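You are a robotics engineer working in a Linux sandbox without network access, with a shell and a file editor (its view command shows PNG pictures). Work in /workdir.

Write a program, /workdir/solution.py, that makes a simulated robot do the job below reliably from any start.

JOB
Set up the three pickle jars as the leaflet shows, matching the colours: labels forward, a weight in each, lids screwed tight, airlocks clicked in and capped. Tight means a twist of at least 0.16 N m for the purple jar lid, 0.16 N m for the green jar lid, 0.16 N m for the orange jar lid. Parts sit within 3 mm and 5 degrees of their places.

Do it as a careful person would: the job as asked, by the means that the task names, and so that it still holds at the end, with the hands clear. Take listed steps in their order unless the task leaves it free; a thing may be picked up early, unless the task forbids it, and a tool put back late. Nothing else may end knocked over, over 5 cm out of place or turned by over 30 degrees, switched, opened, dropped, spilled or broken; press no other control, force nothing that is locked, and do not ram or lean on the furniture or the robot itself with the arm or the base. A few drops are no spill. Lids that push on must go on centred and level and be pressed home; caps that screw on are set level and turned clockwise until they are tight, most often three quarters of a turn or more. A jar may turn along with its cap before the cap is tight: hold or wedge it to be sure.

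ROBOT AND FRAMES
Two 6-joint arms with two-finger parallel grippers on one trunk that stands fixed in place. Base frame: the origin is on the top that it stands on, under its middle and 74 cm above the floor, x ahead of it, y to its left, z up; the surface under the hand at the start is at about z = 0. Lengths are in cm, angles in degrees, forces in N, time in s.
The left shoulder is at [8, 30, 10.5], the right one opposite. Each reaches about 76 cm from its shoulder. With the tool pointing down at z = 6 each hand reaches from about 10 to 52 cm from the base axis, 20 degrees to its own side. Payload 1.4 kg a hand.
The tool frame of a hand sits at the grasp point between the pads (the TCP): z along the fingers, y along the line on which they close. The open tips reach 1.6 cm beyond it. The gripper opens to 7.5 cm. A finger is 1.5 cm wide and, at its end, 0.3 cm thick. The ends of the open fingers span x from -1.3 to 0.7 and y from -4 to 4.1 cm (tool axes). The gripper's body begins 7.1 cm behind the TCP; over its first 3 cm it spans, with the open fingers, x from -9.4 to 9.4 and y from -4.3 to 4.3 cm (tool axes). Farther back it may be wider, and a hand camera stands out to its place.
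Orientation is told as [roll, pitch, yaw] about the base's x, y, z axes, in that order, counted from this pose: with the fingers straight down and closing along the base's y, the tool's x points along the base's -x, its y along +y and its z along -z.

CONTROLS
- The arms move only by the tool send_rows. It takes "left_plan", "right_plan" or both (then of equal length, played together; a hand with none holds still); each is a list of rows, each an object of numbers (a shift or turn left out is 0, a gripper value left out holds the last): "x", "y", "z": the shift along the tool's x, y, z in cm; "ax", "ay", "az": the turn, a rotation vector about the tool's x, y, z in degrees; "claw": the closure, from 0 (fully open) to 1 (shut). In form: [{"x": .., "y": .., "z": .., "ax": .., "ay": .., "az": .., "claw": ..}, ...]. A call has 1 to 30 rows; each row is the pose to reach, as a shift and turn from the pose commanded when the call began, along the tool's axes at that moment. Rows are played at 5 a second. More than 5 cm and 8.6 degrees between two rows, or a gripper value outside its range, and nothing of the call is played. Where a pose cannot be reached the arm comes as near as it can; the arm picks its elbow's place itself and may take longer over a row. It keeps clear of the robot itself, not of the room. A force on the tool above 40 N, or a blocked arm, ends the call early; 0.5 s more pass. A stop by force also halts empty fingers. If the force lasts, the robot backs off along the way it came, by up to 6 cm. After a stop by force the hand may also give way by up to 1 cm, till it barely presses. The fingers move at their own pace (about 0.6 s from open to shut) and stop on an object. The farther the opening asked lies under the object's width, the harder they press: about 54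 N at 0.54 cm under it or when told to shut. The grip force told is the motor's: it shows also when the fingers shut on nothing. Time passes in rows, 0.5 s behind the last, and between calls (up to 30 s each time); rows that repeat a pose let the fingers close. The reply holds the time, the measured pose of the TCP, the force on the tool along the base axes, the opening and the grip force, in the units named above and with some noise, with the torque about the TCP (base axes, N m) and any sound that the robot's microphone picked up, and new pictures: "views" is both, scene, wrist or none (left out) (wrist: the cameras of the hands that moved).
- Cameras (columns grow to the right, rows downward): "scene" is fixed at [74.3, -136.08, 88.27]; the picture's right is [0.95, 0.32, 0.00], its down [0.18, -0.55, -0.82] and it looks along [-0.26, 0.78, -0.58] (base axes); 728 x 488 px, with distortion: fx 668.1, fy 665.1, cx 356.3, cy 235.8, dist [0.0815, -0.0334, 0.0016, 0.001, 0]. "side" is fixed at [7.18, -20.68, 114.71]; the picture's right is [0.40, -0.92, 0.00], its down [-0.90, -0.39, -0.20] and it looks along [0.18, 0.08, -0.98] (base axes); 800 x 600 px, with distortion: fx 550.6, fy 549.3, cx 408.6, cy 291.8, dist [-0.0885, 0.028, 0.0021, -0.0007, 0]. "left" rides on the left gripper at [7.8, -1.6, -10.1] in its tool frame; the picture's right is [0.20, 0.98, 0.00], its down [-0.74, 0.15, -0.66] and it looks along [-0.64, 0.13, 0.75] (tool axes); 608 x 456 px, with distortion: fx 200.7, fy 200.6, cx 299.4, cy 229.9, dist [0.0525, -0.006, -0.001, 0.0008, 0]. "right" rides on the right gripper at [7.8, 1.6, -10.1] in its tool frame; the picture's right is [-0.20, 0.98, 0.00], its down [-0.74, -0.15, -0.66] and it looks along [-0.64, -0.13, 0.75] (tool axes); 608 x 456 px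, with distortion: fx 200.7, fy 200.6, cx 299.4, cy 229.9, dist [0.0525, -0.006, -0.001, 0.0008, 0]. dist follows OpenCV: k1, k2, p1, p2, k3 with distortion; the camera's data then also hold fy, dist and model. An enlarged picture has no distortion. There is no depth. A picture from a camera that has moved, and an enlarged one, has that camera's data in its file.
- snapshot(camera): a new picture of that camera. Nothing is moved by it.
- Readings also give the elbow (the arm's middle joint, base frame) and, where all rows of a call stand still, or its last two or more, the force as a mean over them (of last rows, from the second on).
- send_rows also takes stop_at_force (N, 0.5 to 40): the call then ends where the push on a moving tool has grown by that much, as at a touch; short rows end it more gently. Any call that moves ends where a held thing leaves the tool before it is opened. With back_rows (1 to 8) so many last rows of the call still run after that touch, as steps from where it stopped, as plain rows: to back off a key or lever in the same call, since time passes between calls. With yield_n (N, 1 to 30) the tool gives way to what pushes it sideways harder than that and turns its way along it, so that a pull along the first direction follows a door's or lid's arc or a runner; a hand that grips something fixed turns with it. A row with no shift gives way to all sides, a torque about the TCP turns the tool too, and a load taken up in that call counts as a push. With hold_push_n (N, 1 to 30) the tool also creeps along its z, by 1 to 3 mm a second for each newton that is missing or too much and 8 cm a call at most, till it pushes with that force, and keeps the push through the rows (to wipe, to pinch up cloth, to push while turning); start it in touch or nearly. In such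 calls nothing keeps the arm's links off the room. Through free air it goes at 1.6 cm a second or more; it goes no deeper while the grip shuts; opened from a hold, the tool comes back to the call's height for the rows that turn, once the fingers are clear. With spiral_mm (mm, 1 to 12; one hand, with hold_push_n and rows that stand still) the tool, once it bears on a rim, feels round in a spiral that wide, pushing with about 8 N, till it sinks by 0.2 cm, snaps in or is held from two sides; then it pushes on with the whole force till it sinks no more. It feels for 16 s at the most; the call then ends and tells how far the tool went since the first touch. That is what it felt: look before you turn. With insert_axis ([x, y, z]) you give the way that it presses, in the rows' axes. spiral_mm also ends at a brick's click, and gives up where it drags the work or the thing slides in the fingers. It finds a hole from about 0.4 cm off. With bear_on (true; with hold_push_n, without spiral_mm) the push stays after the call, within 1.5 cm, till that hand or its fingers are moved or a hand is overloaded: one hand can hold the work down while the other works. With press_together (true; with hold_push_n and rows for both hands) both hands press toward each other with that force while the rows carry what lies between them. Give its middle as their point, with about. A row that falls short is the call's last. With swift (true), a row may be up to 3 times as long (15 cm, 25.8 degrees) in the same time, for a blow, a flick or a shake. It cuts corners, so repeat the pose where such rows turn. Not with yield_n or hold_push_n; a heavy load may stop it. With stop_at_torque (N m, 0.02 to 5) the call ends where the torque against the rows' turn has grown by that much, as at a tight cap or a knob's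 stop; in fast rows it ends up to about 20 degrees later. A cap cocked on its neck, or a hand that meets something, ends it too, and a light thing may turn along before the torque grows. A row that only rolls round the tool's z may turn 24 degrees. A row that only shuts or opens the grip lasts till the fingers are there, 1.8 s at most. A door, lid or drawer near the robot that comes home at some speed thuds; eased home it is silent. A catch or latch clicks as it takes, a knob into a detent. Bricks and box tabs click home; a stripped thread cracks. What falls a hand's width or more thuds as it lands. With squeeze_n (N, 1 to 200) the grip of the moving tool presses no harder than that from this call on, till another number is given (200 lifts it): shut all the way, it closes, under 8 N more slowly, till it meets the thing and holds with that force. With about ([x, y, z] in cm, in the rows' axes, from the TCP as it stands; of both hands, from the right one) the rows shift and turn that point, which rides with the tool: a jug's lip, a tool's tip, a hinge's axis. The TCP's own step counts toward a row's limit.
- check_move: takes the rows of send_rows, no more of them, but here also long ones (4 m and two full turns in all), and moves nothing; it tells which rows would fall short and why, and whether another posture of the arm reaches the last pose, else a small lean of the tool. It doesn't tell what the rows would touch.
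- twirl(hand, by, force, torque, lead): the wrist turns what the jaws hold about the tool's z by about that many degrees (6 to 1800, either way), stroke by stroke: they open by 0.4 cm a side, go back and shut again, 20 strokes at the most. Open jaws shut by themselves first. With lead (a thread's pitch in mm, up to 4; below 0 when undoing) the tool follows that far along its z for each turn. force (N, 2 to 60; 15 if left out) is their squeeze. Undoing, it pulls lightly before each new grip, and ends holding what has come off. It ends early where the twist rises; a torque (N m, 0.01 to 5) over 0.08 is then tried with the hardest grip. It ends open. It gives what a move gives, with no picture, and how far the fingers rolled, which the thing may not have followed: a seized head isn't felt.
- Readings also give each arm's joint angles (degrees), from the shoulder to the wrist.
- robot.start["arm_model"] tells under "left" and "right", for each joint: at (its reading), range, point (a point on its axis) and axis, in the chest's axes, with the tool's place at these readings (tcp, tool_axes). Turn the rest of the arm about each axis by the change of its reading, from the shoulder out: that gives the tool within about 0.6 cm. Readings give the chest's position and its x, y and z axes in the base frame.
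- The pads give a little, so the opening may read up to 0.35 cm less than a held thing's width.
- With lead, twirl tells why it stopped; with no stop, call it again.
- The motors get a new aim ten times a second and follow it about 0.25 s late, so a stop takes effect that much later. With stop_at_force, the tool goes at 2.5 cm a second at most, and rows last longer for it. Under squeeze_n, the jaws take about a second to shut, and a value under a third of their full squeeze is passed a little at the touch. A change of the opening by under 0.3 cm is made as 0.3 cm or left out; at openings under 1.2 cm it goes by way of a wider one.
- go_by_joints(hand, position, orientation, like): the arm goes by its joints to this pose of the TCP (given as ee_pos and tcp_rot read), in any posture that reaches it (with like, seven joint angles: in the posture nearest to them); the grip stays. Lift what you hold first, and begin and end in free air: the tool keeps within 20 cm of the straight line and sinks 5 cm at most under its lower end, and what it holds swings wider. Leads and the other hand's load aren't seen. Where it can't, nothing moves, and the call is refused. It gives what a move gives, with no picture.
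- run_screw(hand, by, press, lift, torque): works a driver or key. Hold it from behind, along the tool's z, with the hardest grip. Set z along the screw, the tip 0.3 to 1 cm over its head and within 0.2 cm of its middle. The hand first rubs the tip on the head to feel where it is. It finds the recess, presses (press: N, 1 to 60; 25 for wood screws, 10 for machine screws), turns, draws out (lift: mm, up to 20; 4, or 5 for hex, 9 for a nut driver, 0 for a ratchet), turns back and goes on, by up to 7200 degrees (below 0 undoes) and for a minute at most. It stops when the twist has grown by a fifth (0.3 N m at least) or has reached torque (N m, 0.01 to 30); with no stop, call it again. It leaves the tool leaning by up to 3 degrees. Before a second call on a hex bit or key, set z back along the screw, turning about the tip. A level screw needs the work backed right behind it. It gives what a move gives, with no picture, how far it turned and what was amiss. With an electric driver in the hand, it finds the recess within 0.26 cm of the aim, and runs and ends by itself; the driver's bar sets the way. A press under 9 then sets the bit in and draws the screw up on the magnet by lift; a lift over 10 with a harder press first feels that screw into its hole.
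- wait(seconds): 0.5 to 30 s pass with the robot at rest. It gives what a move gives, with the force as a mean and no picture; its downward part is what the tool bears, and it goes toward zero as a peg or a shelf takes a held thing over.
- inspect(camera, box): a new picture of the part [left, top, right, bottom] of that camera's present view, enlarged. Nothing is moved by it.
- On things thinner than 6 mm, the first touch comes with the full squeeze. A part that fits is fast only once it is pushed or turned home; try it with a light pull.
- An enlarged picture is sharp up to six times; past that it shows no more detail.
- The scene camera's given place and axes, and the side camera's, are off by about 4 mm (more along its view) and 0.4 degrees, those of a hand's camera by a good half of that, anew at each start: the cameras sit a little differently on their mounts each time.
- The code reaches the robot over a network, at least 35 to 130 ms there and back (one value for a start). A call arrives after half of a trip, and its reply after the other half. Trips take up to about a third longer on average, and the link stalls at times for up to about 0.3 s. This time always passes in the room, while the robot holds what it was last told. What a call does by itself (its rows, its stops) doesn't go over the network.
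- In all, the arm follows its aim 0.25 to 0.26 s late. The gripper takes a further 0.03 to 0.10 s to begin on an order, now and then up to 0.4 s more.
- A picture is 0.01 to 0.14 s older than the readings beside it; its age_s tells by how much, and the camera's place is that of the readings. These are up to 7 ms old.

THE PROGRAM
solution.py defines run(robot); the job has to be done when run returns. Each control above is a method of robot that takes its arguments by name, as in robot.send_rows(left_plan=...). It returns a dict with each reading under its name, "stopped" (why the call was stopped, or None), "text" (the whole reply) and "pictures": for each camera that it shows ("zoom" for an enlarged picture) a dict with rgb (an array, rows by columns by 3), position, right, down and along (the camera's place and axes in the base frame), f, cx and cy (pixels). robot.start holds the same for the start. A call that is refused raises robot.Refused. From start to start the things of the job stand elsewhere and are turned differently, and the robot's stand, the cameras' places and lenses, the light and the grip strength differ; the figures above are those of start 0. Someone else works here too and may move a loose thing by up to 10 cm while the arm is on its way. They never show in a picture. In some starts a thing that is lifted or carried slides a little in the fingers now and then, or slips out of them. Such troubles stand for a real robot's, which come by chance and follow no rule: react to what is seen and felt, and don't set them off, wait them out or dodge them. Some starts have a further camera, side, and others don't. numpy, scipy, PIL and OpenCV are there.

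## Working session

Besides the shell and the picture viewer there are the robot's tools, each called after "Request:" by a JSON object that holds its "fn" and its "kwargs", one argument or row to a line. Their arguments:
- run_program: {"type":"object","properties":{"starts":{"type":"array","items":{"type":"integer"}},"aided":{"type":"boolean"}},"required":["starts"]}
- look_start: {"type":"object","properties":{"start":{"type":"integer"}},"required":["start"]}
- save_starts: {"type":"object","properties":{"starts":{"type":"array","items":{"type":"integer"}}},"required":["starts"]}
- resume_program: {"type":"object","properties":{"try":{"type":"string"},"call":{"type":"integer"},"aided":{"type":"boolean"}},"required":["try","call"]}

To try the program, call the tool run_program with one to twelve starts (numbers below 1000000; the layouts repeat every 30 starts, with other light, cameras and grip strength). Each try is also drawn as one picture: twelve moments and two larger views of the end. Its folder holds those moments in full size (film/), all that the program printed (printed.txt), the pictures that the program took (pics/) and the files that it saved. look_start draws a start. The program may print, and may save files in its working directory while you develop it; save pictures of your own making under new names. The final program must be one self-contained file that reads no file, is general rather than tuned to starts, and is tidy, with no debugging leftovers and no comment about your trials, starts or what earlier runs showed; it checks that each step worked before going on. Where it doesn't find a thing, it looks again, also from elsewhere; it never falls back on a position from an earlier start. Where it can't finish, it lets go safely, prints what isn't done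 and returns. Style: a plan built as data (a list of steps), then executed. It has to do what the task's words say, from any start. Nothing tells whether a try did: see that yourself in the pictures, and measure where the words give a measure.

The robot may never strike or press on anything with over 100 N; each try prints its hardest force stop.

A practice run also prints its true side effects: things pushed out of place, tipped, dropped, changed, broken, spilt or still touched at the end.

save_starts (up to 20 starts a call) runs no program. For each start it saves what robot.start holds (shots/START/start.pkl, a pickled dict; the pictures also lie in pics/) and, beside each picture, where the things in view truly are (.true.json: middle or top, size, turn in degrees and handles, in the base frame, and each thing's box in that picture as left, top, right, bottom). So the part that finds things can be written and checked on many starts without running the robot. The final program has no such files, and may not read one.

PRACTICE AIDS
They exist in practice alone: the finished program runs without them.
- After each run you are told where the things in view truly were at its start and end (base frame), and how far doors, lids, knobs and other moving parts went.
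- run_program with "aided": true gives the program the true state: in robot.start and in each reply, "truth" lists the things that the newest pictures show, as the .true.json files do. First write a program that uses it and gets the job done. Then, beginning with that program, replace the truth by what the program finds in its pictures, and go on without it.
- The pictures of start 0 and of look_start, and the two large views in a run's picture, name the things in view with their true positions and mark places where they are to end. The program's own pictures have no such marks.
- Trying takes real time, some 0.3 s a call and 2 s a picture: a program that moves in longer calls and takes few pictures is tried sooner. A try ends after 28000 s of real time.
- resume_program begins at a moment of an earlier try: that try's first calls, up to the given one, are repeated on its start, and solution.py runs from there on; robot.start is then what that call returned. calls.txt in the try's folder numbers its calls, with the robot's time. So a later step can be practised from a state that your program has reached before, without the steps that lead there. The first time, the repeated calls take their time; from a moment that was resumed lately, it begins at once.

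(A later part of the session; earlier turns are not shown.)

```bash
cd /workdir && cat src/a_geometry.py src/b_robot.py src/c_things.py
```

```text
"""Set up three pickle jars in their rack: jars, weights, lids, airlocks, caps.

Lengths are in cm and angles in degrees. A pose is a 4 x 4 matrix in the base
frame; most functions also take stacks of poses.
"""
import collections
import contextlib
import functools
import itertools
import math
from dataclasses import dataclass, field

import cv2
import numpy as np
from scipy.spatial import ConvexHull
from scipy.spatial.transform import Rotation

X, Y, Z = np.eye(3)


class Trouble(Exception):
    """A step did not go as it should; the text says how."""


class NotFound(Trouble):
    """A whole search has not turned up all the parts."""


class Askew(Trouble):
    """The arm cannot make up for the way its load sits in the fingers."""


# ---------------------------------------------------------------- geometry

def norm(vector):
    return np.linalg.norm(vector, axis=-1)


def unit(vector):
    return vector / np.maximum(norm(vector), 1e-9)[..., None]


def ramp(value, zero, one):
    return np.clip((value - zero) / (one - zero), 0, 1)


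def grid(*axes):
    """All combinations of the axes' values, one to a row."""
    return np.stack(np.meshgrid(*axes, indexing='ij'), -1).reshape(-1, len(axes)).astype(float)


def frame(position=(0, 0, 0), turn=(0, 0, 0)):
    """The pose with this position and rotation vector."""
    position, turn = np.broadcast_arrays(np.asarray(position, float), np.asarray(turn, float))
    pose = np.zeros(turn.shape[:-1] + (4, 4))
    matrix = Rotation.from_rotvec(np.radians(turn).reshape(-1, 3)).as_matrix()
    pose[..., :3, :3] = matrix.reshape(turn.shape + (3,))
    pose[..., :3, 3] = position
    pose[..., 3, 3] = 1
    return pose


def spin(axis, angle):
    return frame(turn=np.multiply.outer(angle, axis))


def place(pose):
    return pose[..., :3, 3]


def turn_of(pose):
    turn = Rotation.from_matrix(pose[..., :3, :3].reshape(-1, 3, 3)).as_rotvec(degrees=True)
    return turn.reshape(pose.shape[:-2] + (3,))


def between(start, end):
    """Shift and turn from one pose to another, in the first one's axes."""
    step = np.linalg.inv(start) @ end
    return np.concatenate([place(step), turn_of(step)], -1)


def apply(pose, points):
    return points @ np.swapaxes(pose[..., :3, :3], -1, -2) + place(pose)[..., None, :]


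def to_local(pose, points):
    return (points - place(pose)) @ pose[:3, :3]


def moved(pose, shift):
    return frame(shift) @ pose


def turned(pose, turn, about):
    """The pose turned by a rotation vector of the base frame about a point."""
    return frame(about, turn) @ frame(-np.asarray(about)) @ pose


def swung(pose, angles):
    """The pose turned about the vertical through its origin."""
    return turned(pose, np.multiply.outer(angles, Z), place(pose))


def lean(pose):
    """The angle between the pose's z and the vertical."""
    return np.degrees(np.arccos(np.clip(pose[..., 2, 2], -1, 1)))


def righting(pose):
    """The smallest turn that makes the pose's z vertical."""
    return unit(np.cross(pose[..., :3, 2], Z)) * lean(pose)[..., None]


def bearing(vector):
    return np.degrees(np.arctan2(vector[..., 1], vector[..., 0]))


def wrapped(angle):
    return (angle + 180) % 360 - 180


def line(start, end, step=1.5, turn_step=5):
    """Poses along the straight way from start (left out) to end."""
    way = between(start, end)
    count = max(1, math.ceil(max(norm(way[:3]) / step, norm(way[3:]) / turn_step)))
    part = np.arange(1, count + 1)[:, None] / count
    return start @ frame(part * way[:3], part * way[3:])


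@dataclass
class Solid:
    """An obstacle: a box whose edges along z are rounded, at most to a cylinder."""
    pose: np.ndarray
    half: np.ndarray
    rounding: float = 0.0

    def at(self, pose):
        return Solid(pose @ self.pose, self.half, self.rounding)

    def distance(self, points):
        out = np.abs(to_local(self.pose, points)) - self.half
        side = norm(np.maximum(out[..., :2] + self.rounding, 0)) - self.rounding
        return np.hypot(np.maximum(side, 0), np.maximum(out[..., 2], 0))

    def points(self):
        """Points all over its walls."""
        around = np.linspace(0, 2 * np.pi, 16, endpoint=False) + np.pi / 16
        ways = np.c_[np.cos(around), np.sin(around)]
        rim = np.sign(ways) * (self.half[:2] - self.rounding) + self.rounding * ways
        levels = np.linspace(-self.half[2], self.half[2], 2 + int(self.half[2]))
        return apply(self.pose, np.vstack([np.c_[rim, np.full(16, z)] for z in levels]))


def block(half_x, half_y, low, high, rounding=0.0):
    return Solid(frame([0, 0, (low + high) / 2]), np.array([half_x, half_y, (high - low) / 2]), rounding)


def drum(radius, low, high):
    return block(radius, radius, low, high, radius)


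def clearance(balls, solids, enough=4.0):
    """The least gap between each set of balls (x, y, z, radius) and the solids."""
    flat = balls.reshape(-1, 4)
    gap = np.full(len(flat), float(enough))
    low, high = (flat[:, :3] - flat[:, 3:]).T.copy(), (flat[:, :3] + flat[:, 3:]).T.copy()
    for solid in solids:
        middle, size = place(solid.pose), np.abs(solid.pose[:3, :3]) @ solid.half + enough
        near = np.flatnonzero((low[0] < middle[0] + size[0]) & (high[0] > middle[0] - size[0])
                              & (low[1] < middle[1] + size[1]) & (high[1] > middle[1] - size[1])
                              & (low[2] < middle[2] + size[2]))
        if len(near):
            gap[near] = np.minimum(gap[near], solid.distance(flat[near, :3]) - flat[near, 3])
    return gap.reshape(balls.shape[:-1]).min(-1)


# ---------------------------------------------------------------- the robot's build

SHOULDER, UPPER_ARM, FOREARM, WRIST, HAND, TCP_OFFSET, ELBOW_BEND = 2.0, 26.4, 25.22, 7.4, 16.62, 4.4, 13.78
BASES = {'left': np.array([6, 30, 10.5]), 'right': np.array([6, -30, 10.5])}
JOINT_LOW = np.array([-148, -40, ELBOW_BEND + 15, -88, -80, -118])  # a straighter elbow makes the arm sway
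JOINT_HIGH = np.array([148, 118, 175, 88, 80, 118])
JOINT_GIVE = np.array([0.15, 0.15, 0.2, 4.8, 4.4, 4.4])  # degrees per N m
FULLY_OPEN = 7.5
FINGERS_DOWN = spin(Y, 180)

# Balls (x, y, z, radius) that cover upper arm, forearm and wrist, each in its link's frame.
LINK_BALLS = [np.array([(0, 0, z, 4.5) for z in (16, 21)] + [(0, 0, UPPER_ARM, 5.5)]),
              np.array([(0, 0, z, 3.8) for z in (6, 11, 16, 21, FOREARM)]),
              np.array([(-4, 0, 3, 3.6), (-6, 0, WRIST, 3.7), (-2, 0, WRIST, 3.6)])]
# The same for the gripper's motor, rails, camera stalk and camera, in the tool frame.
BODY_BALLS = np.array([(-4.4, 0, z, 3.2) for z in (-11, -14, -17)] + [(-8.4, 0, -10.3, 2.0)]
                      + [(x, y, -8.2, 1.1) for x in (-8.9, -6, -3.2, -0.4) for y in (-3.5, -1.2, 1.2, 3.5)]
                      + [(x, 0, -12, 1.0) for x in (0, 2, 4, 6)])
CAMERA_BALLS = {'left': (8.6, -1.7, -11, 1.7), 'right': (8.6, 1.7, -11, 1.7)}
# Cuts through a finger: z, the x of its sloped edge, its thickness. Its straight edge is at x = 0.7.
FINGER_CUTS = np.array([(1.6, -0.75, 0.3), (0.6, -1.7, 0.4), (-0.4, -2.6, 0.55), (-1.4, -3.5, 0.65),
                        (-2.6, -4.6, 1.1), (-3.8, -5.7, 1.6), (-4.8, -7.8, 2.0), (-5.9, -9.8, 2.4),
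                        (-7.2, -9.8, 2.4)])


def facing(azimuth, tilt, roll=0):
    """The tool's orientation with level pads and the fingers tilted from straight down toward an azimuth."""
    return spin(Z, azimuth) @ spin(-Y, tilt) @ FINGERS_DOWN @ spin(Z, roll)


def links(hand, joints):
    """The poses of upper arm, forearm, wrist and tool."""
    q = np.moveaxis(joints, -1, 0)[..., None]
    upper = frame(BASES[hand], q[0] * Z) @ frame(SHOULDER * X, q[1] * Y)
    fore = upper @ frame(UPPER_ARM * Z, (q[2] - ELBOW_BEND) * Y)
    wrist = fore @ frame(FOREARM * Z, (q[3] + ELBOW_BEND) * Y)
    tool = wrist @ frame(WRIST * Z, q[4] * X) @ spin(Z, q[5][..., 0]) @ frame([TCP_OFFSET, 0, HAND])
    return upper, fore, wrist, tool


def forward(hand, joints):
    return links(hand, joints)[-1]


def backward(hand, tool, straightest=ELBOW_BEND):
    """The joint angles for a tool pose; a pose that is too far is drawn in toward the shoulder."""
    centre = place(tool) - tool[..., :3, :3] @ [TCP_OFFSET, 0, HAND] - BASES[hand]
    heading = bearing(centre)
    axes = spin(-Z, heading) @ tool
    side = np.arcsin(np.clip(-axes[..., 1, 2], -1, 1))
    pitch = np.arctan2(axes[..., 0, 2], axes[..., 2, 2]) % (2 * np.pi)
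    roll = np.arctan2(axes[..., 1, 0], axes[..., 1, 1])
    out = norm(centre[..., :2]) - SHOULDER - WRIST * np.sin(pitch)
    up = centre[..., 2] - WRIST * np.cos(pitch)
    stretch = (out ** 2 + up ** 2 - UPPER_ARM ** 2 - FOREARM ** 2) / (2 * UPPER_ARM * FOREARM)
    bend = np.arccos(np.clip(stretch, -1, math.cos(math.radians(straightest - ELBOW_BEND))))
    shoulder = np.arctan2(out, up) - np.arctan2(FOREARM * np.sin(bend), UPPER_ARM + FOREARM * np.cos(bend))
    joints = np.degrees(np.stack([np.radians(heading), shoulder, bend, pitch - shoulder - bend, side, roll], -1))
    return joints + [0, 0, ELBOW_BEND, -ELBOW_BEND, 0, 0]


def strained(hand, joints, force):
    """The pose to command so that the soft joints stay where they are while the fingertips exert a force."""
    tips = place(forward(hand, joints + np.vstack([np.zeros(6), 1e-3 * np.eye(6)])) @ frame(Z))
    levers = (tips[1:] - tips[0]) / math.radians(1e-3) / 100
    return forward(hand, joints + JOINT_GIVE * (levers @ force))


def finger_points(opening):
    """Points on the two fingers, in the tool frame."""
    one = np.array([(x, opening / 2 + y, z) for z, edge, thick in FINGER_CUTS
                    for x, y in ((0.7, 0), (0.7, thick), (edge, 0), (edge, thick), (edge / 2, thick))])
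    return one, one * [1, -1, 1]


def hand_balls(hand, opening):
    fingers = np.vstack(finger_points(opening))
    return np.vstack([np.c_[fingers, np.zeros(len(fingers))], BODY_BALLS, CAMERA_BALLS[hand]])


def carried(pose, balls):
    points = apply(pose, balls[:, :3])
    return np.concatenate([points, np.broadcast_to(balls[:, 3:], points.shape[:-1] + (1,))], -1)


def arm_balls(hand, joints):
    return np.concatenate([carried(*pair) for pair in zip(links(hand, joints), LINK_BALLS)], -2)


# The camera pole, and the arms' pedestals with their plates.
ROBOT_SOLIDS = [drum(4.8, 0, 6), drum(3.2, 0, 90)] + [
    solid.at(frame(base * [1, 1, 0])) for base in BASES.values() for solid in (drum(5.2, 0, 14), block(3.8, 10.2, 0, 1.2))]


def joint_errors(joints, errors):
    """How far the joints truly stand from their readings: an offset each, and a sag under the arm's weight."""
    q = np.radians(np.moveaxis(joints, -1, 0))
    pitch = q[1] + q[2] + q[3]
    hand = np.sin(pitch) * (0.6 + 0.4 * np.cos(q[4]))
    elbow = np.sin(q[1] + q[2] - math.radians(ELBOW_BEND)) + 0.3 * hand
    none = np.zeros_like(pitch)
    loads = np.stack([none, np.sin(q[1]) + 0.6 * elbow - 1, elbow - 1, hand, np.cos(pitch) * np.sin(q[4]),
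                      np.sin(pitch) * np.sin(q[5])], -1)
    return errors[..., :6] + errors[..., 6:12] * loads


# The spread of these errors, and of the shift and turn of the hand's camera on its mount.
ERROR_SPREAD = [0.7, 0.7, 0.9, 2.8, 2.8, 2.8] + [0.01, 0.5, 0.8, 1.2, 0.8, 0.6] + [0.28] * 3 + [0.25] * 3


# ---------------------------------------------------------------- the things

COLOURS = ('purple', 'green', 'orange')
PARTS = ('jar', 'weight', 'lid', 'airlock', 'cap')
ROUND = ('weight', 'lid', 'cap')
POCKETS = (-10.0, 0.0, 10.0)
POCKET_FLOOR, RACK_TOP = 0.8, 2.5


def rings(*cuts):
    """Points on circles (radius, z) about the z axis."""
    around = np.linspace(0, 2 * np.pi, 48, endpoint=False)
    return np.vstack([np.c_[r * np.cos(around), r * np.sin(around), np.full(48, z)] for r, z in cuts])


def slab(xs, ys, zs):
    """Points along the long edges of a box."""
    return grid(np.linspace(*xs, 16), ys, zs)


def rounded_square(half, rounding, zs):
    return np.vstack([rings(*((rounding, z) for z in zs)) + corner
                      for corner in grid((-1, 1), (-1, 1), (0,)) * (half - rounding)])


@dataclass
class Shape:
    """A kind of thing. Its origin is the middle of its foot (an airlock's tip), with z up when it is fitted."""
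    solids: list  # what it fills
    pieces: list  # convex pieces whose outlines show in a picture: (points, how the inside looks)
    middle: float = 0.0  # z of its middle
    grip_z: float = 0.0  # z at which the fingers take it
    grip_width: float = 0.0
    seat: float = 0.0  # z of its origin over the table when it is fitted
    entry: float = 0.0  # how far above its seat it begins to go in
    period: float = 1.0  # the least turn about z after which its outline is the same


LABEL = grid((-1.85, 1.85), (-2.8,), (3.22, 4.96))  # the white field on a jar's front
FACES = spin(Z, np.arange(0, 360, 90))
BOARD = frame([0, -9.5, 0], [-29, 0, 0])
SHAPES = {
    'jar': Shape([block(2.8, 2.8, 0, 7.2, 0.5), drum(2.55, 7.2, 9.4)],
                 [(rounded_square(2.6, 0.7, (0.3, 6.35)), 'pickles'), (rounded_square(2.8, 0.75, (0, 6.8)), 'glass'),
                  (rings((2.5, 7.6), (2.5, 9.4)), 'glass'), *((label, 'label') for label in apply(FACES, LABEL))],
                 4.0, 4.8, 5.6, POCKET_FLOOR, 1.7, period=90),
    'weight': Shape([drum(1.9, 0, 0.9), drum(0.8, 0.9, 2.45)],
                    [(rings((1.75, 0), (1.9, 0.15), (1.9, 0.75), (1.75, 0.9)), 'pale'),
                     (rings((0.78, 2.0), (0.8, 2.2), (0.62, 2.45)), 'knob')], 1.0, 2.0, 1.6, 7.2, 3.0),
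    'lid': Shape([drum(2.95, 0, 1.8), drum(1.0, 1.8, 2.4)],
                 [(rings((2.94, 0), (2.95, 1.83)), 'paint'), (rings((2.95, 1.83)), 'top'),
                  (rings((0.99, 1.83), (0.97, 2.4)), 'dark')], 1.2, 1.35, 5.8, 8.8, 1.4),
    'airlock': Shape([drum(0.45, 0, 0.9), drum(0.9, 0.9, 1.7), drum(1.5, 1.7, 6.7)],
                     [(rings((0.28, 0), (0.42, 0.35), (0.42, 0.72)), 'plastic'), (rings((0.78, 0.9), (0.78, 1.5)), 'plastic'),
                      (rings((0.78, 1.5), (1.48, 2.3), (1.48, 3.1)), 'plastic'), (rings((0.8, 3.1), (0.8, 5.4)), 'plastic'),
                      (rings((1.48, 4.55), (1.48, 4.7)), 'thin plastic'), (rings((1.48, 3.1), (1.48, 6.7)), 'glass')],
                     3.35, 4.2, 2.96, 10.3, 0.9),
    'cap': Shape([drum(1.9, 0, 1.6)],
                 [(rings((1.88, 0), (1.88, 1.5), (1.8, 1.6)), 'pale'), (rings((1.82, 1.58)), 'bright')],
                 0.8, 1.35, 3.76, 15.7, 1.3),
    'rack': Shape([block(15, 4.5, 0, RACK_TOP), block(17.5, 1.3, 0, 0.3), block(16.8, 0.5, 0, 0.5)],
                  [(slab((-15, 15), (side * 2.9, side * 4.5), (0, RACK_TOP)), 'wood') for side in (-1, 1)]
                  + [(slab((-14.8, 14.8), (-3, 3), (0, RACK_TOP)), 'wood')]
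                  + [(slab((x - 3.08, x + 3.08), (-3.08, 3.08), (RACK_TOP,)), 'hollow') for x in POCKETS],
                  1.2, period=180),
    'stand': Shape([block(9.5, 2.2, 0, 1.8)], [(slab((-9.5, 9.5), (-2.2, 2.2), (0, 1.8)), 'wood')], 0.9, 1.35, 4.4, period=180),
    'leaflet': Shape([Solid(BOARD @ frame([0, 5, 15]), np.array([21, 5, 15.5]))],
                     [(apply(BOARD, slab((-21, 21), (0,), (0, 30.4))), 'bright')], 13.0, period=360),
}


@dataclass(eq=False)
class Thing:
    kind: str
    colour: str
    pose: np.ndarray
    pocket: str = None  # the colour of the jar that it has been fitted to
    labels: np.ndarray = field(default_factory=lambda: np.zeros(4))  # the evidence for a label on each of a jar's faces
    turned: float = 0.0  # how far a lid has been screwed on
    clicked: bool = False

    def __str__(self):
        return f'{self.colour or ""} {self.kind}'.strip()

    @property
    def shape(self):
        return SHAPES[self.kind]

    @property
    def middle(self):
        return place(self.pose) + self.shape.middle * self.pose[:3, 2]

    @property
    def loose(self):
        return self.kind in (*PARTS, 'stand') and not self.pocket

    def solids(self, pose=None):
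        return [solid.at(self.pose if pose is None else pose) for solid in self.shape.solids]

    def points(self, pose=None):
        return np.vstack([solid.points() for solid in self.solids(pose)])


def solids_of(things):
    return [solid for thing in things for solid in thing.solids()]
```

```bash
cd /workdir && cat src/j_handling.py src/k_job.py
```

```text
# ---------------------------------------------------------------- taking things up and bringing them somewhere

SQUEEZE = {'jar': 50, 'weight': 40, 'lid': 40, 'airlock': 40, 'cap': 20, 'stand': 40}


class Handler(Finder):
    def __init__(self, robot):
        super().__init__(robot)
        self.under_way = []  # things for which others are being cleared away

    def among(self, things):
        """For each arm, the solids that it has to keep clear of among these things."""
        return {arm: self.solids(arm, things) for arm in self.arms.values()}

    def rests(self, thing, others):
        """Poses, by spot and yaw, amid the things and so on the table, at the spots where a thing has room."""
        amid = cv2.convexHull(np.float32([other.middle[:2] for other in self.things] + [base[:2] for base in BASES.values()]))
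        spots = np.array([spot for spot in grid(np.arange(8, 70, 4), np.arange(-72, 72, 4))
                          if cv2.pointPolygonTest(amid, tuple(spot), True) > 0])
        poses = resting(thing, spots, np.arange(0, 360, 30.0))
        room = room_round(thing, poses, ROBOT_SOLIDS + solids_of(others + self.homes))
        return poses[np.argsort(-room.max(1))[:max(12, (room.max(1) > 3.5).sum())]]

    def next_move(self, thing, goals, extras, others):
        """The next move that brings a thing nearer to one of the goals among these other things, or None."""
        return cheapest_move(thing, goals, extras, self.rests(thing, others), self.among(others))

    def bring(self, thing, goals, extras):
        """Take a thing up so that it can go to one of the goals. Returns the move that has begun."""
        for _ in range(30):
            self.review(thing)
            if thing.kind == 'jar':
                self.read_label(thing)
            move = self.next_move(thing, goals, extras, self.besides(thing))
            if move is None:
                self.get_at(thing, goals, extras)
            elif self.pick(thing, move):
                if move.final:
                    return move
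                self.put_down(move.arm, move.end[None])
        raise Trouble(f'the {thing} could not be taken up')

    def shift(self, thing, goals, extras=0.0):
        """Put a thing on the table at one of the goals."""
        move = self.bring(thing, goals, np.reshape(extras, (-1, 1)))
        self.put_down(move.arm, move.end[None])

    def approach(self, arm, thing, hover, opening):
        """Go to a pose over a thing and measure it. Returns its pose, or None if it lies otherwise than planned."""
        self.engage(arm)
        arm.set_opening(opening)
        self.travel(arm, hover)
        return self.sight(arm, thing, 1.0)

    def sight(self, arm, thing, doubt):
        """The pose of a thing under the hand, or None if it lies otherwise than was thought."""
        before = thing.pose @ frame(thing.shape.middle * Z)
        seen = self.measure(arm, thing, doubt)
        if seen is None:
            self.let_downs.append(thing)
            arm.shunned.append(arm.tool)
            self.lose(thing)
        change = between(before, thing.pose @ frame(thing.shape.middle * Z))
        if norm(change[:3]) < 1.0 and norm(change[3:]) < 6:
            return None if thing.labels.argmax() else seen
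        thing.labels = 0.5 * thing.labels
        return None

    def pick(self, thing, move):
        """Take a thing and lift it. False if that has to be planned anew."""
        arm, rise = move.arm, RISE[thing.kind] * Z
        thing.pose = move.start
        seen = self.approach(arm, thing, moved(move.tools[0], rise), opening_for(thing, move.grasp))
        if seen is None:
            return False
        arm.settle(moved(seen @ move.grasp, rise), 0.2)
        seen = self.sight(arm, thing, 0.5)
        if seen is None:
            return False
        arm.shunned.append(move.tools[0])
        arm.settle(moved(seen @ move.grasp, 0.5 * Z), 0.4)
        arm.settle(seen @ move.grasp, 0.15)
        arm.grip(thing, SQUEEZE[thing.kind], 2 * thing.shape.middle if endwise(move.grasp) else None)
        arm.shunned.pop()
        arm.held, arm.hold = thing, np.linalg.inv(arm.tool) @ seen
        arm.hold[1, 3] -= place(arm.hold @ move.grasp @ frame(Z))[1]
        arm.first_hold = arm.hold
        arm.withdraw(3 * Z)
        self.measure_held(arm)
        shift, turn = slide(arm.first_hold, arm.hold)
        if shift > 1.0 or turn > 12:
            self.touch_down(arm, seen)
        return arm.held is not None

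    def easiest(self, arm, ends, extras=0.0):
        """Of these poses, the one to which the arm best brings its load as that sits in the fingers."""
        grasp = np.linalg.inv(arm.hold)
        tools, solids, opening = ends @ grasp, self.solids(arm), opening_for(arm.held, grasp)
        costs = extras + hardship(arm, tools, opening, solids, 0.1) + 0.3 * hardship(arm, moved(tools, 3 * Z), opening, solids, 0.1)
        if not np.isfinite(costs.min()):
            raise Askew(f'the {arm.held} sits too askew in the fingers')
        return ends[costs.argmin()]

    def carry(self, arm, ends, height, extras=0.0):
        """Bring the load to a height over the easiest of these poses, which is returned."""
        end = self.easiest(arm, ends, extras)
        self.travel(arm, moved(end @ np.linalg.inv(arm.hold), height * Z))
        self.measure_held(arm)
        return self.easiest(arm, end[None])

    def lower(self, arm, pose, height, tolerance):
        """Bring the load to a height over a pose close by."""
        arm.settle(moved(pose @ np.linalg.inv(arm.hold), height * Z), tolerance)

    def let_go(self, arm):
        arm.check_load()
        thing = arm.held
        thing.pose, arm.held = arm.load, None
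        arm.set_opening(min(FULLY_OPEN, arm.opening + (0.75 if thing.kind == 'weight' else 1.65)))
        arm.withdraw(RISE[thing.kind] * Z)

    def put_down(self, arm, ends, extras=0.0):
        try:
            end = self.carry(arm, ends, 3, extras)
        except Askew:
            arm.hold = arm.first_hold
            end = self.easiest(arm, ends, extras)
            self.travel(arm, moved(end @ np.linalg.inv(arm.hold), 4 * Z))
        self.touch_down(arm, end)

    def touch_down(self, arm, end):
        """Lower the load until it rests on the table at about this pose, and let it go."""
        thing = arm.held
        with contextlib.suppress(Trouble):
            self.lower(arm, end, 0.7, 0.25)
        arm.press(2)
        self.let_go(arm)
        thing.pose = end
        self.sight(arm, thing, 1.0)

    def set_aside(self, arm):
        """Put the load down at a free spot close by."""
        thing = arm.held
        rests = self.rests(thing, self.besides(thing)).reshape(-1, 4, 4)
        room = room_round(thing, rests, self.solids(arm))
        self.put_down(arm, rests, np.where(room < 0.5, np.inf, 3 * ramp(room, 3.5, 0) + 0.03 * norm(place(rests) - place(arm.tool))))

    def recover(self):
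        """After trouble, get both hands empty and clear of things."""
        for arm in self.arms.values():
            arm.take(self.robot.wait(seconds=0.5))
            if arm.has_lost_load:
                self.things.remove(arm.held)
                arm.held = None
            if arm.gripping and not arm.held:
                arm.set_opening(arm.opening + 1.6)
            self.rise(arm)
            if arm.held:
                self.measure_held(arm)
                self.set_aside(arm)

    def get_at(self, thing, goals, extras):
        """Drag a thing that cannot be taken up where it lies, or clear away something that is in the way."""
        ends = np.array([thing.middle, place(goals[0])])
        near = sorted((other for other in self.besides(thing, *self.under_way) if other.loose),
                      key=lambda other: min(solid.distance(ends).min() for solid in other.solids()))
        for away in [[]] + [[other] for other in near[:5]] + [near[:count] for count in (2, 3, 5, len(near))]:
            others = self.besides(thing, *away)
            action = away and self.next_move(thing, goals, extras, others) or cheapest_drag(thing, self.among(others))
            if action:
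                return self.clear_for(thing, action, away) if away else self.drag(thing, action)
        raise Trouble(f'the {thing} is out of reach')

    def clear_for(self, thing, action, blockers):
        """Set aside the one of the blockers that is most in the way of an action."""
        arm, tools = action.arm, action.tools
        needed = np.concatenate([carried(tools, hand_balls(arm.hand, FULLY_OPEN)), arm_balls(arm.hand, backward(arm.hand, tools))], 1)
        needed = np.vstack([*needed, as_balls(thing.points())])
        blocker = min(blockers, key=lambda other: clearance(needed, other.solids(), 20))
        rests = self.rests(blocker, self.besides(blocker)).reshape(-1, 4, 4)
        gaps = np.array([clearance(needed, blocker.solids(rest), 6) for rest in rests])
        if blocker.kind == 'stand':
            gaps[rests[:, :3, 0] @ self.homes[0].pose[:3, 0] < 0.2] = 0
        self.under_way.append(thing)
        try:
            self.shift(blocker, rests, np.where(gaps < 2, np.inf, 6 - gaps + 0.03 * norm(place(rests) - blocker.middle)))
        finally:
            self.under_way.pop()

    def drag(self, thing, drag):
        arm = drag.arm
        seen = self.approach(arm, thing, drag.tools[1], 0)
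        if seen is None:
            return
        hook = moved(drag.hook, thing.middle * [1, 1, 0] + (place(seen) - place(thing.pose)))
        arm.settle(moved(hook, 0.6 * Z), 0.3)
        arm.press(2)
        arm.move(moved(arm.tool, drag.pull), 0.3, **arm.pushing(2))
        arm.withdraw(4 * Z)
        thing.pose = moved(thing.pose, drag.gain)
        self.sight(arm, thing, 1.5)


# ---------------------------------------------------------------- the job

# How each part is set on its seat: how high over it the hand stops, the push that follows, and how high it then rests.
SETTING = {'jar': (0.5, 3, 0), 'weight': (0.4, 1.5, 0), 'lid': (1.1, 3, 0.8), 'airlock': (0.25, 0, 0.15), 'cap': (0.15, 3, 0)}
TWIST = 0.3  # N m; well over the 0.16 that count as tight
THREAD = 700  # about how far a lid turns from resting on its thread to tight
ATTEMPTS = 8
BACKED_OFF = frame(-3.5 * Z)


class Job(Handler):
    def entries(self, thing, colour):
        """The poses from which a part goes into its seat."""
        return likenesses(thing, moved(self.seat(thing.kind, colour), (thing.shape.entry + 0.5) * Z))

    def order(self):
        """The pockets, beginning with the one that the others would stand in front of."""
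        return sorted(COLOURS, key=lambda colour: -min(norm(place(self.seat('jar', colour)) - base) for base in BASES.values()))

    def in_its_turn(self, thing, colour):
        """The other things as they will stand when a part's turn comes."""
        turns = list(itertools.product(PARTS, self.order()))
        before = turns[:turns.index((thing.kind, colour))]
        return ([Thing(kind, pocket, self.seat(kind, pocket), pocket) for kind, pocket in before]
                + [other for other in self.besides(thing) if (other.kind, other.colour) not in before
                   and other.kind not in ('stand', *PARTS[:PARTS.index(thing.kind)])] + self.homes)

    def lay_out(self):
        """Fetch the parts that would be hard to reach once the jars stand in the rack."""
        for thing in sorted((thing for thing in self.things if thing.kind in PARTS and thing.loose),
                            key=lambda thing: min(norm(thing.middle - base) for base in BASES.values())):
            colour = thing.colour or self.order()[-1]
            solids = self.among(self.in_its_turn(thing, colour))
            if taking_cost(thing, solids) < 5:
                continue
            rests = self.rests(thing, self.besides(thing))
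            parking = {arm: grasp_costs(arm, thing, rests.reshape(-1, 4, 4), solids[arm]) for arm in solids}
            ending = {arm: grasp_costs(arm, thing, self.entries(thing, colour), solids[arm]) + blindness(thing) for arm in solids}
            self.shift(thing, rests.reshape(-1, 4, 4), onward_costs(thing, rests, parking, ending))

    def aim(self, arm, kind, colour):
        """A seat as the arm has to aim at it from here."""
        rack = self.sight_rack(arm)
        seat = self.seat(kind, colour) if rack is None else rack @ frame([self.pockets[colour], 0, SHAPES[kind].seat])
        if kind in ('airlock', 'cap'):
            lid = self.measure(arm, self.fitted('lid', colour), 0.4)
            if lid is not None:
                seat[:3, 3] = place(lid) + (SHAPES[kind].seat - SHAPES['lid'].seat) * Z
        return seat

    def line_up(self, arm, colour, entry):
        """Bring the load close over its seat, turned like the entry pose. Returns the seat as the arm has to aim at it."""
        thing = arm.held
        turn = bearing(entry[:3, 0]) - bearing(self.seat(thing.kind, colour)[:3, 0])
        for tolerance in (0.15, 0.1):
            seat = swung(self.aim(arm, thing.kind, colour), turn)
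            self.lower(arm, seat, thing.shape.entry + 0.6, tolerance)
            self.measure_held(arm)
        if thing.labels.argmax():
            raise Trouble(f'the label of the {thing} is not in front')
        self.lower(arm, seat, thing.shape.entry + 0.3, 0.07)
        return seat

    def sink(self, arm, seat):
        """Lower the load into its seat. False if it has come down on the rim."""
        height, push, rest = SETTING[arm.held.kind]
        with contextlib.suppress(Trouble):
            self.lower(arm, seat, height, 0.2)
            if push:
                arm.press(push)
        arm.check_load()
        return place(arm.load)[2] - place(seat)[2] < (rest + arm.held.shape.entry) / 2

    def put_in(self, kind, colour):
        """Set a part on its seat, unless it is there."""
        if self.fitted(kind, colour):
            return
        parts = [thing for thing in self.find(kind) if thing.loose and thing.colour in (None, colour)]
        thing = min(parts, key=lambda thing: taking_cost(thing, self.among(self.besides(thing))))
        arm = self.bring(thing, self.entries(thing, colour), blindness(thing)).arm
        entry = self.carry(arm, self.entries(thing, colour), 1.5)
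        snaps = arm.snaps
        for _ in range(4):
            seat = self.line_up(arm, colour, entry)
            if self.sink(arm, seat):
                break
            arm.withdraw(1.5 * Z)
            self.measure_held(arm)
        else:
            raise Trouble(f'the {thing} does not go in')
        self.let_go(arm)
        rest = SETTING[kind][2] * Z
        thing.pose, thing.pocket, thing.clicked = moved(self.seat(kind, colour), rest), colour, arm.snaps > snaps
        self.confirm(arm, thing, moved(seat, rest))

    def confirm(self, arm, thing, expected):
        """Check that a part that has been let go stands at its place."""
        seen = self.measure(arm, thing, 0.5)
        for turn in (0, 50, -50):
            if seen is None:
                self.face(arm, thing.middle, 8, bearing(thing.middle - BASES[arm.hand]) + turn)
                seen, expected = self.measure(arm, thing, 0.5), thing.pose
        if seen is None:
            self.lose(thing)
        off = place(seen) - place(expected)
        if norm(off[:2]) > 0.45 or abs(off[2]) > 0.6 or lean(seen) > 7:
            thing.pose, thing.pocket = seen, None
            raise Trouble(f'the {thing} does not sit right')

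    def reach_over(self, thing, choices, extras, opening):
        """Go over a fitted part with the easiest of some tool poses. Returns the arm, that pose, and where the part is seen."""
        solids, both = self.among(self.besides(thing)), np.stack([choices, choices @ BACKED_OFF], 1)
        costs = {arm: extras + hardship(arm, both, opening, solids[arm]) @ [1, 0.3] + 3 * (not arm.calibrated) for arm in solids}
        arm = min(costs, key=lambda arm: costs[arm].min())
        if not np.isfinite(costs[arm].min()):
            raise Trouble(f'the {thing} is out of reach')
        tool = choices[costs[arm].argmin()]
        self.engage(arm)
        arm.set_opening(opening)
        self.travel(arm, tool @ BACKED_OFF)
        seen = self.measure(arm, thing, 0.5)
        if seen is None:
            arm.shunned.append(tool)
            self.lose(thing)
        return arm, tool, seen

    def stroke(self, arm, lid, point):
        """The tool poses of the longest clockwise turn about a point on the lid."""
        azimuths = bearing(point - BASES[arm.hand]) + np.arange(60, -61, -5)
        strokes = []
        for tilt in (20, 25, 15, 30, 35, 40, 45):
            tools = frame(point) @ facing(azimuths, tilt) @ frame(-Z)
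            easy = hardship(arm, tools, FULLY_OPEN, self.solids(arm, self.besides(lid))) < 3
            strokes += [tools[list(run)] for fine, run in itertools.groupby(range(len(tools)), easy.__getitem__) if fine]
        longest = max(strokes, key=lambda tools: min(len(tools), 19), default=())
        if len(longest) < 5:
            raise Trouble(f'there is no room to turn the {lid}')
        return longest

    def screw_lid(self, colour):
        """Turn the lid stroke by stroke until it resists twice at the start of a stroke."""
        self.put_in('lid', colour)
        lid = self.fitted('lid', colour)
        azimuths, tilts = grid(AZIMUTHS, (20, 30, 40)).T
        grip = lid.shape.grip_z * Z
        arm, _, seen = self.reach_over(lid, frame(place(lid.pose) + grip) @ facing(azimuths, tilts) @ frame(-Z), tilts / 20, FULLY_OPEN)
        point, first, stops = place(seen) + grip, lid.turned, 0
        tools = self.stroke(arm, lid, point)
        self.travel(arm, within_limits(arm, tools[0] @ BACKED_OFF))
        while stops < 2:
            if lid.turned > first + 2 * THREAD:
                raise Trouble(f'the {lid} does not get tight')
            sunk = SETTING['lid'][2] * (min(lid.turned, THREAD) - min(first, THREAD)) / THREAD
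            arm.settle(moved(tools[0], -sunk * Z), 0.15)
            arm.grip(lid, 30)
            start = arm.tool
            turns = turned(start, np.outer(-5 * np.arange(1, len(tools)), Z), point)
            stopped = arm.follow(turns, stop_at_torque=TWIST, **arm.pushing(3))
            angle = norm(between(start, arm.tool)[3:])
            lid.turned += angle
            stops = stops + 1 if 'torque' in (stopped or '') and angle < 20 else 0
            arm.set_opening(7.2)
            if stops < 2:
                arm.follow(np.array([*turns[:int(angle / 5)][::-1], start]))
        arm.withdraw(RISE['lid'] * Z)
        lid.pose = self.seat('lid', colour)
        self.confirm(arm, lid, self.aim(arm, 'lid', colour))

    def click_airlock(self, colour):
        """Set the airlock into its grommet, take it anew from above and press it home."""
        self.put_in('airlock', colour)
        airlock = self.fitted('airlock', colour)
        if airlock.clicked:
            return
        azimuths, tilts = grid(AZIMUTHS, (10, 20, 30, 40)).T
        choices = frame(place(airlock.pose) + 5.6 * Z) @ facing(azimuths, tilts) @ frame(-Z)
        arm, tool, seen = self.reach_over(airlock, choices, np.abs(tilts - 15) / 15, OPENING['airlock'])
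        arm.settle(moved(tool, place(seen @ frame(5.6 * Z)) - place(airlock.pose) - 5.6 * Z), 0.1)
        arm.grip(airlock, 200)
        snaps = arm.snaps
        arm.bear_down(32)
        airlock.clicked = arm.snaps > snaps
        arm.set_opening(OPENING['airlock'])
        arm.withdraw(3 * Z)
        if not airlock.clicked:
            raise Trouble(f'the {airlock} has not clicked')
        airlock.pose = self.seat('airlock', colour)

    def put_stand_back(self):
        """Put the airlock stand back, if it has been set aside or pushed."""
        for stand, home in zip(self.find('stand'), self.homes):
            change = between(home.pose, stand.pose)
            if norm(change[:3]) > 3 or norm(change[3:]) > 18:
                self.shift(stand, home.pose[None])

    def check_stand(self):
        """Look at the airlock stand anew, and put it back if need be."""
        self.clear_hands()
        for stand in self.find('stand'):
            if all(self.measure(camera, stand) is None for camera in self.cameras):
                self.things.remove(stand)
        if self.homes and not any(self.seek_large('stand', eyes) for eyes in self.poses_to_search_from()):
            raise Trouble('the airlock stand is not in sight')
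        self.put_stand_back()

    def empty_hands(self):
        """Set down, straight below, whatever is still held."""
        for arm in self.arms.values():
            if arm.held:
                arm.move(moved(arm.tool, -place(arm.tool)[2] * Z), 0.5, stop_at_force=GENTLE)
                self.let_go(arm)

    def clear_hands(self):
        for arm in self.arms.values():
            self.park(arm)

    def plan(self):
        """The steps of the job, each as what it is to do and a call that does it."""
        per_jar = [('stand the {} jar in its pocket, label forward', functools.partial(self.put_in, 'jar')),
                   ('put a weight in the {} jar', functools.partial(self.put_in, 'weight')),
                   ('screw the {} lid on', self.screw_lid),
                   ('click the {} airlock in', self.click_airlock),
                   ('cap the {} airlock', functools.partial(self.put_in, 'cap'))]
        return [('bring the parts within reach', self.lay_out),
                ('put the airlock stand back', self.put_stand_back),
                *((text.format(colour), functools.partial(action, colour)) for text, action in per_jar for colour in self.order()),
                ('see that the airlock stand is at its place', self.check_stand),
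                ('take the hands away', self.clear_hands)]

    def attempt(self, action):
        """Do a step, anew after any trouble. Returns the last trouble if it stays undone."""
        trouble = None
        for _ in range(ATTEMPTS):
            try:
                if trouble:
                    self.recover()
                if self.arms['right'].calibrated and (trouble or self.missing()):
                    self.search()
                return action()
            except (Trouble, self.robot.Refused) as error:
                if isinstance(trouble, NotFound) and isinstance(error, NotFound):
                    return error
                trouble = error
        return trouble

    def execute(self, steps):
        """Do the steps in their order. True if all are done."""
        for index, (_, action) in enumerate(steps):
            trouble = self.attempt(action)
            if trouble:
                self.give_up()
                print(f'Stopped, because {trouble}. Not done:', *(text for text, _ in steps[index:]), sep='\n- ')
                return False
        return True

    def give_up(self):
        for action in (self.recover, self.put_stand_back, self.empty_hands, self.clear_hands):
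            with contextlib.suppress(Trouble, self.robot.Refused):
                action()


def run(robot):
    job = Job(robot)
    looking = [('find the rack', job.survey), ("read the rack's labels", job.read_rack)]
    if job.execute(looking) and job.execute(job.plan()):
        print('The three jars are set up.')
    else:
        print('The job is not finished.')
```

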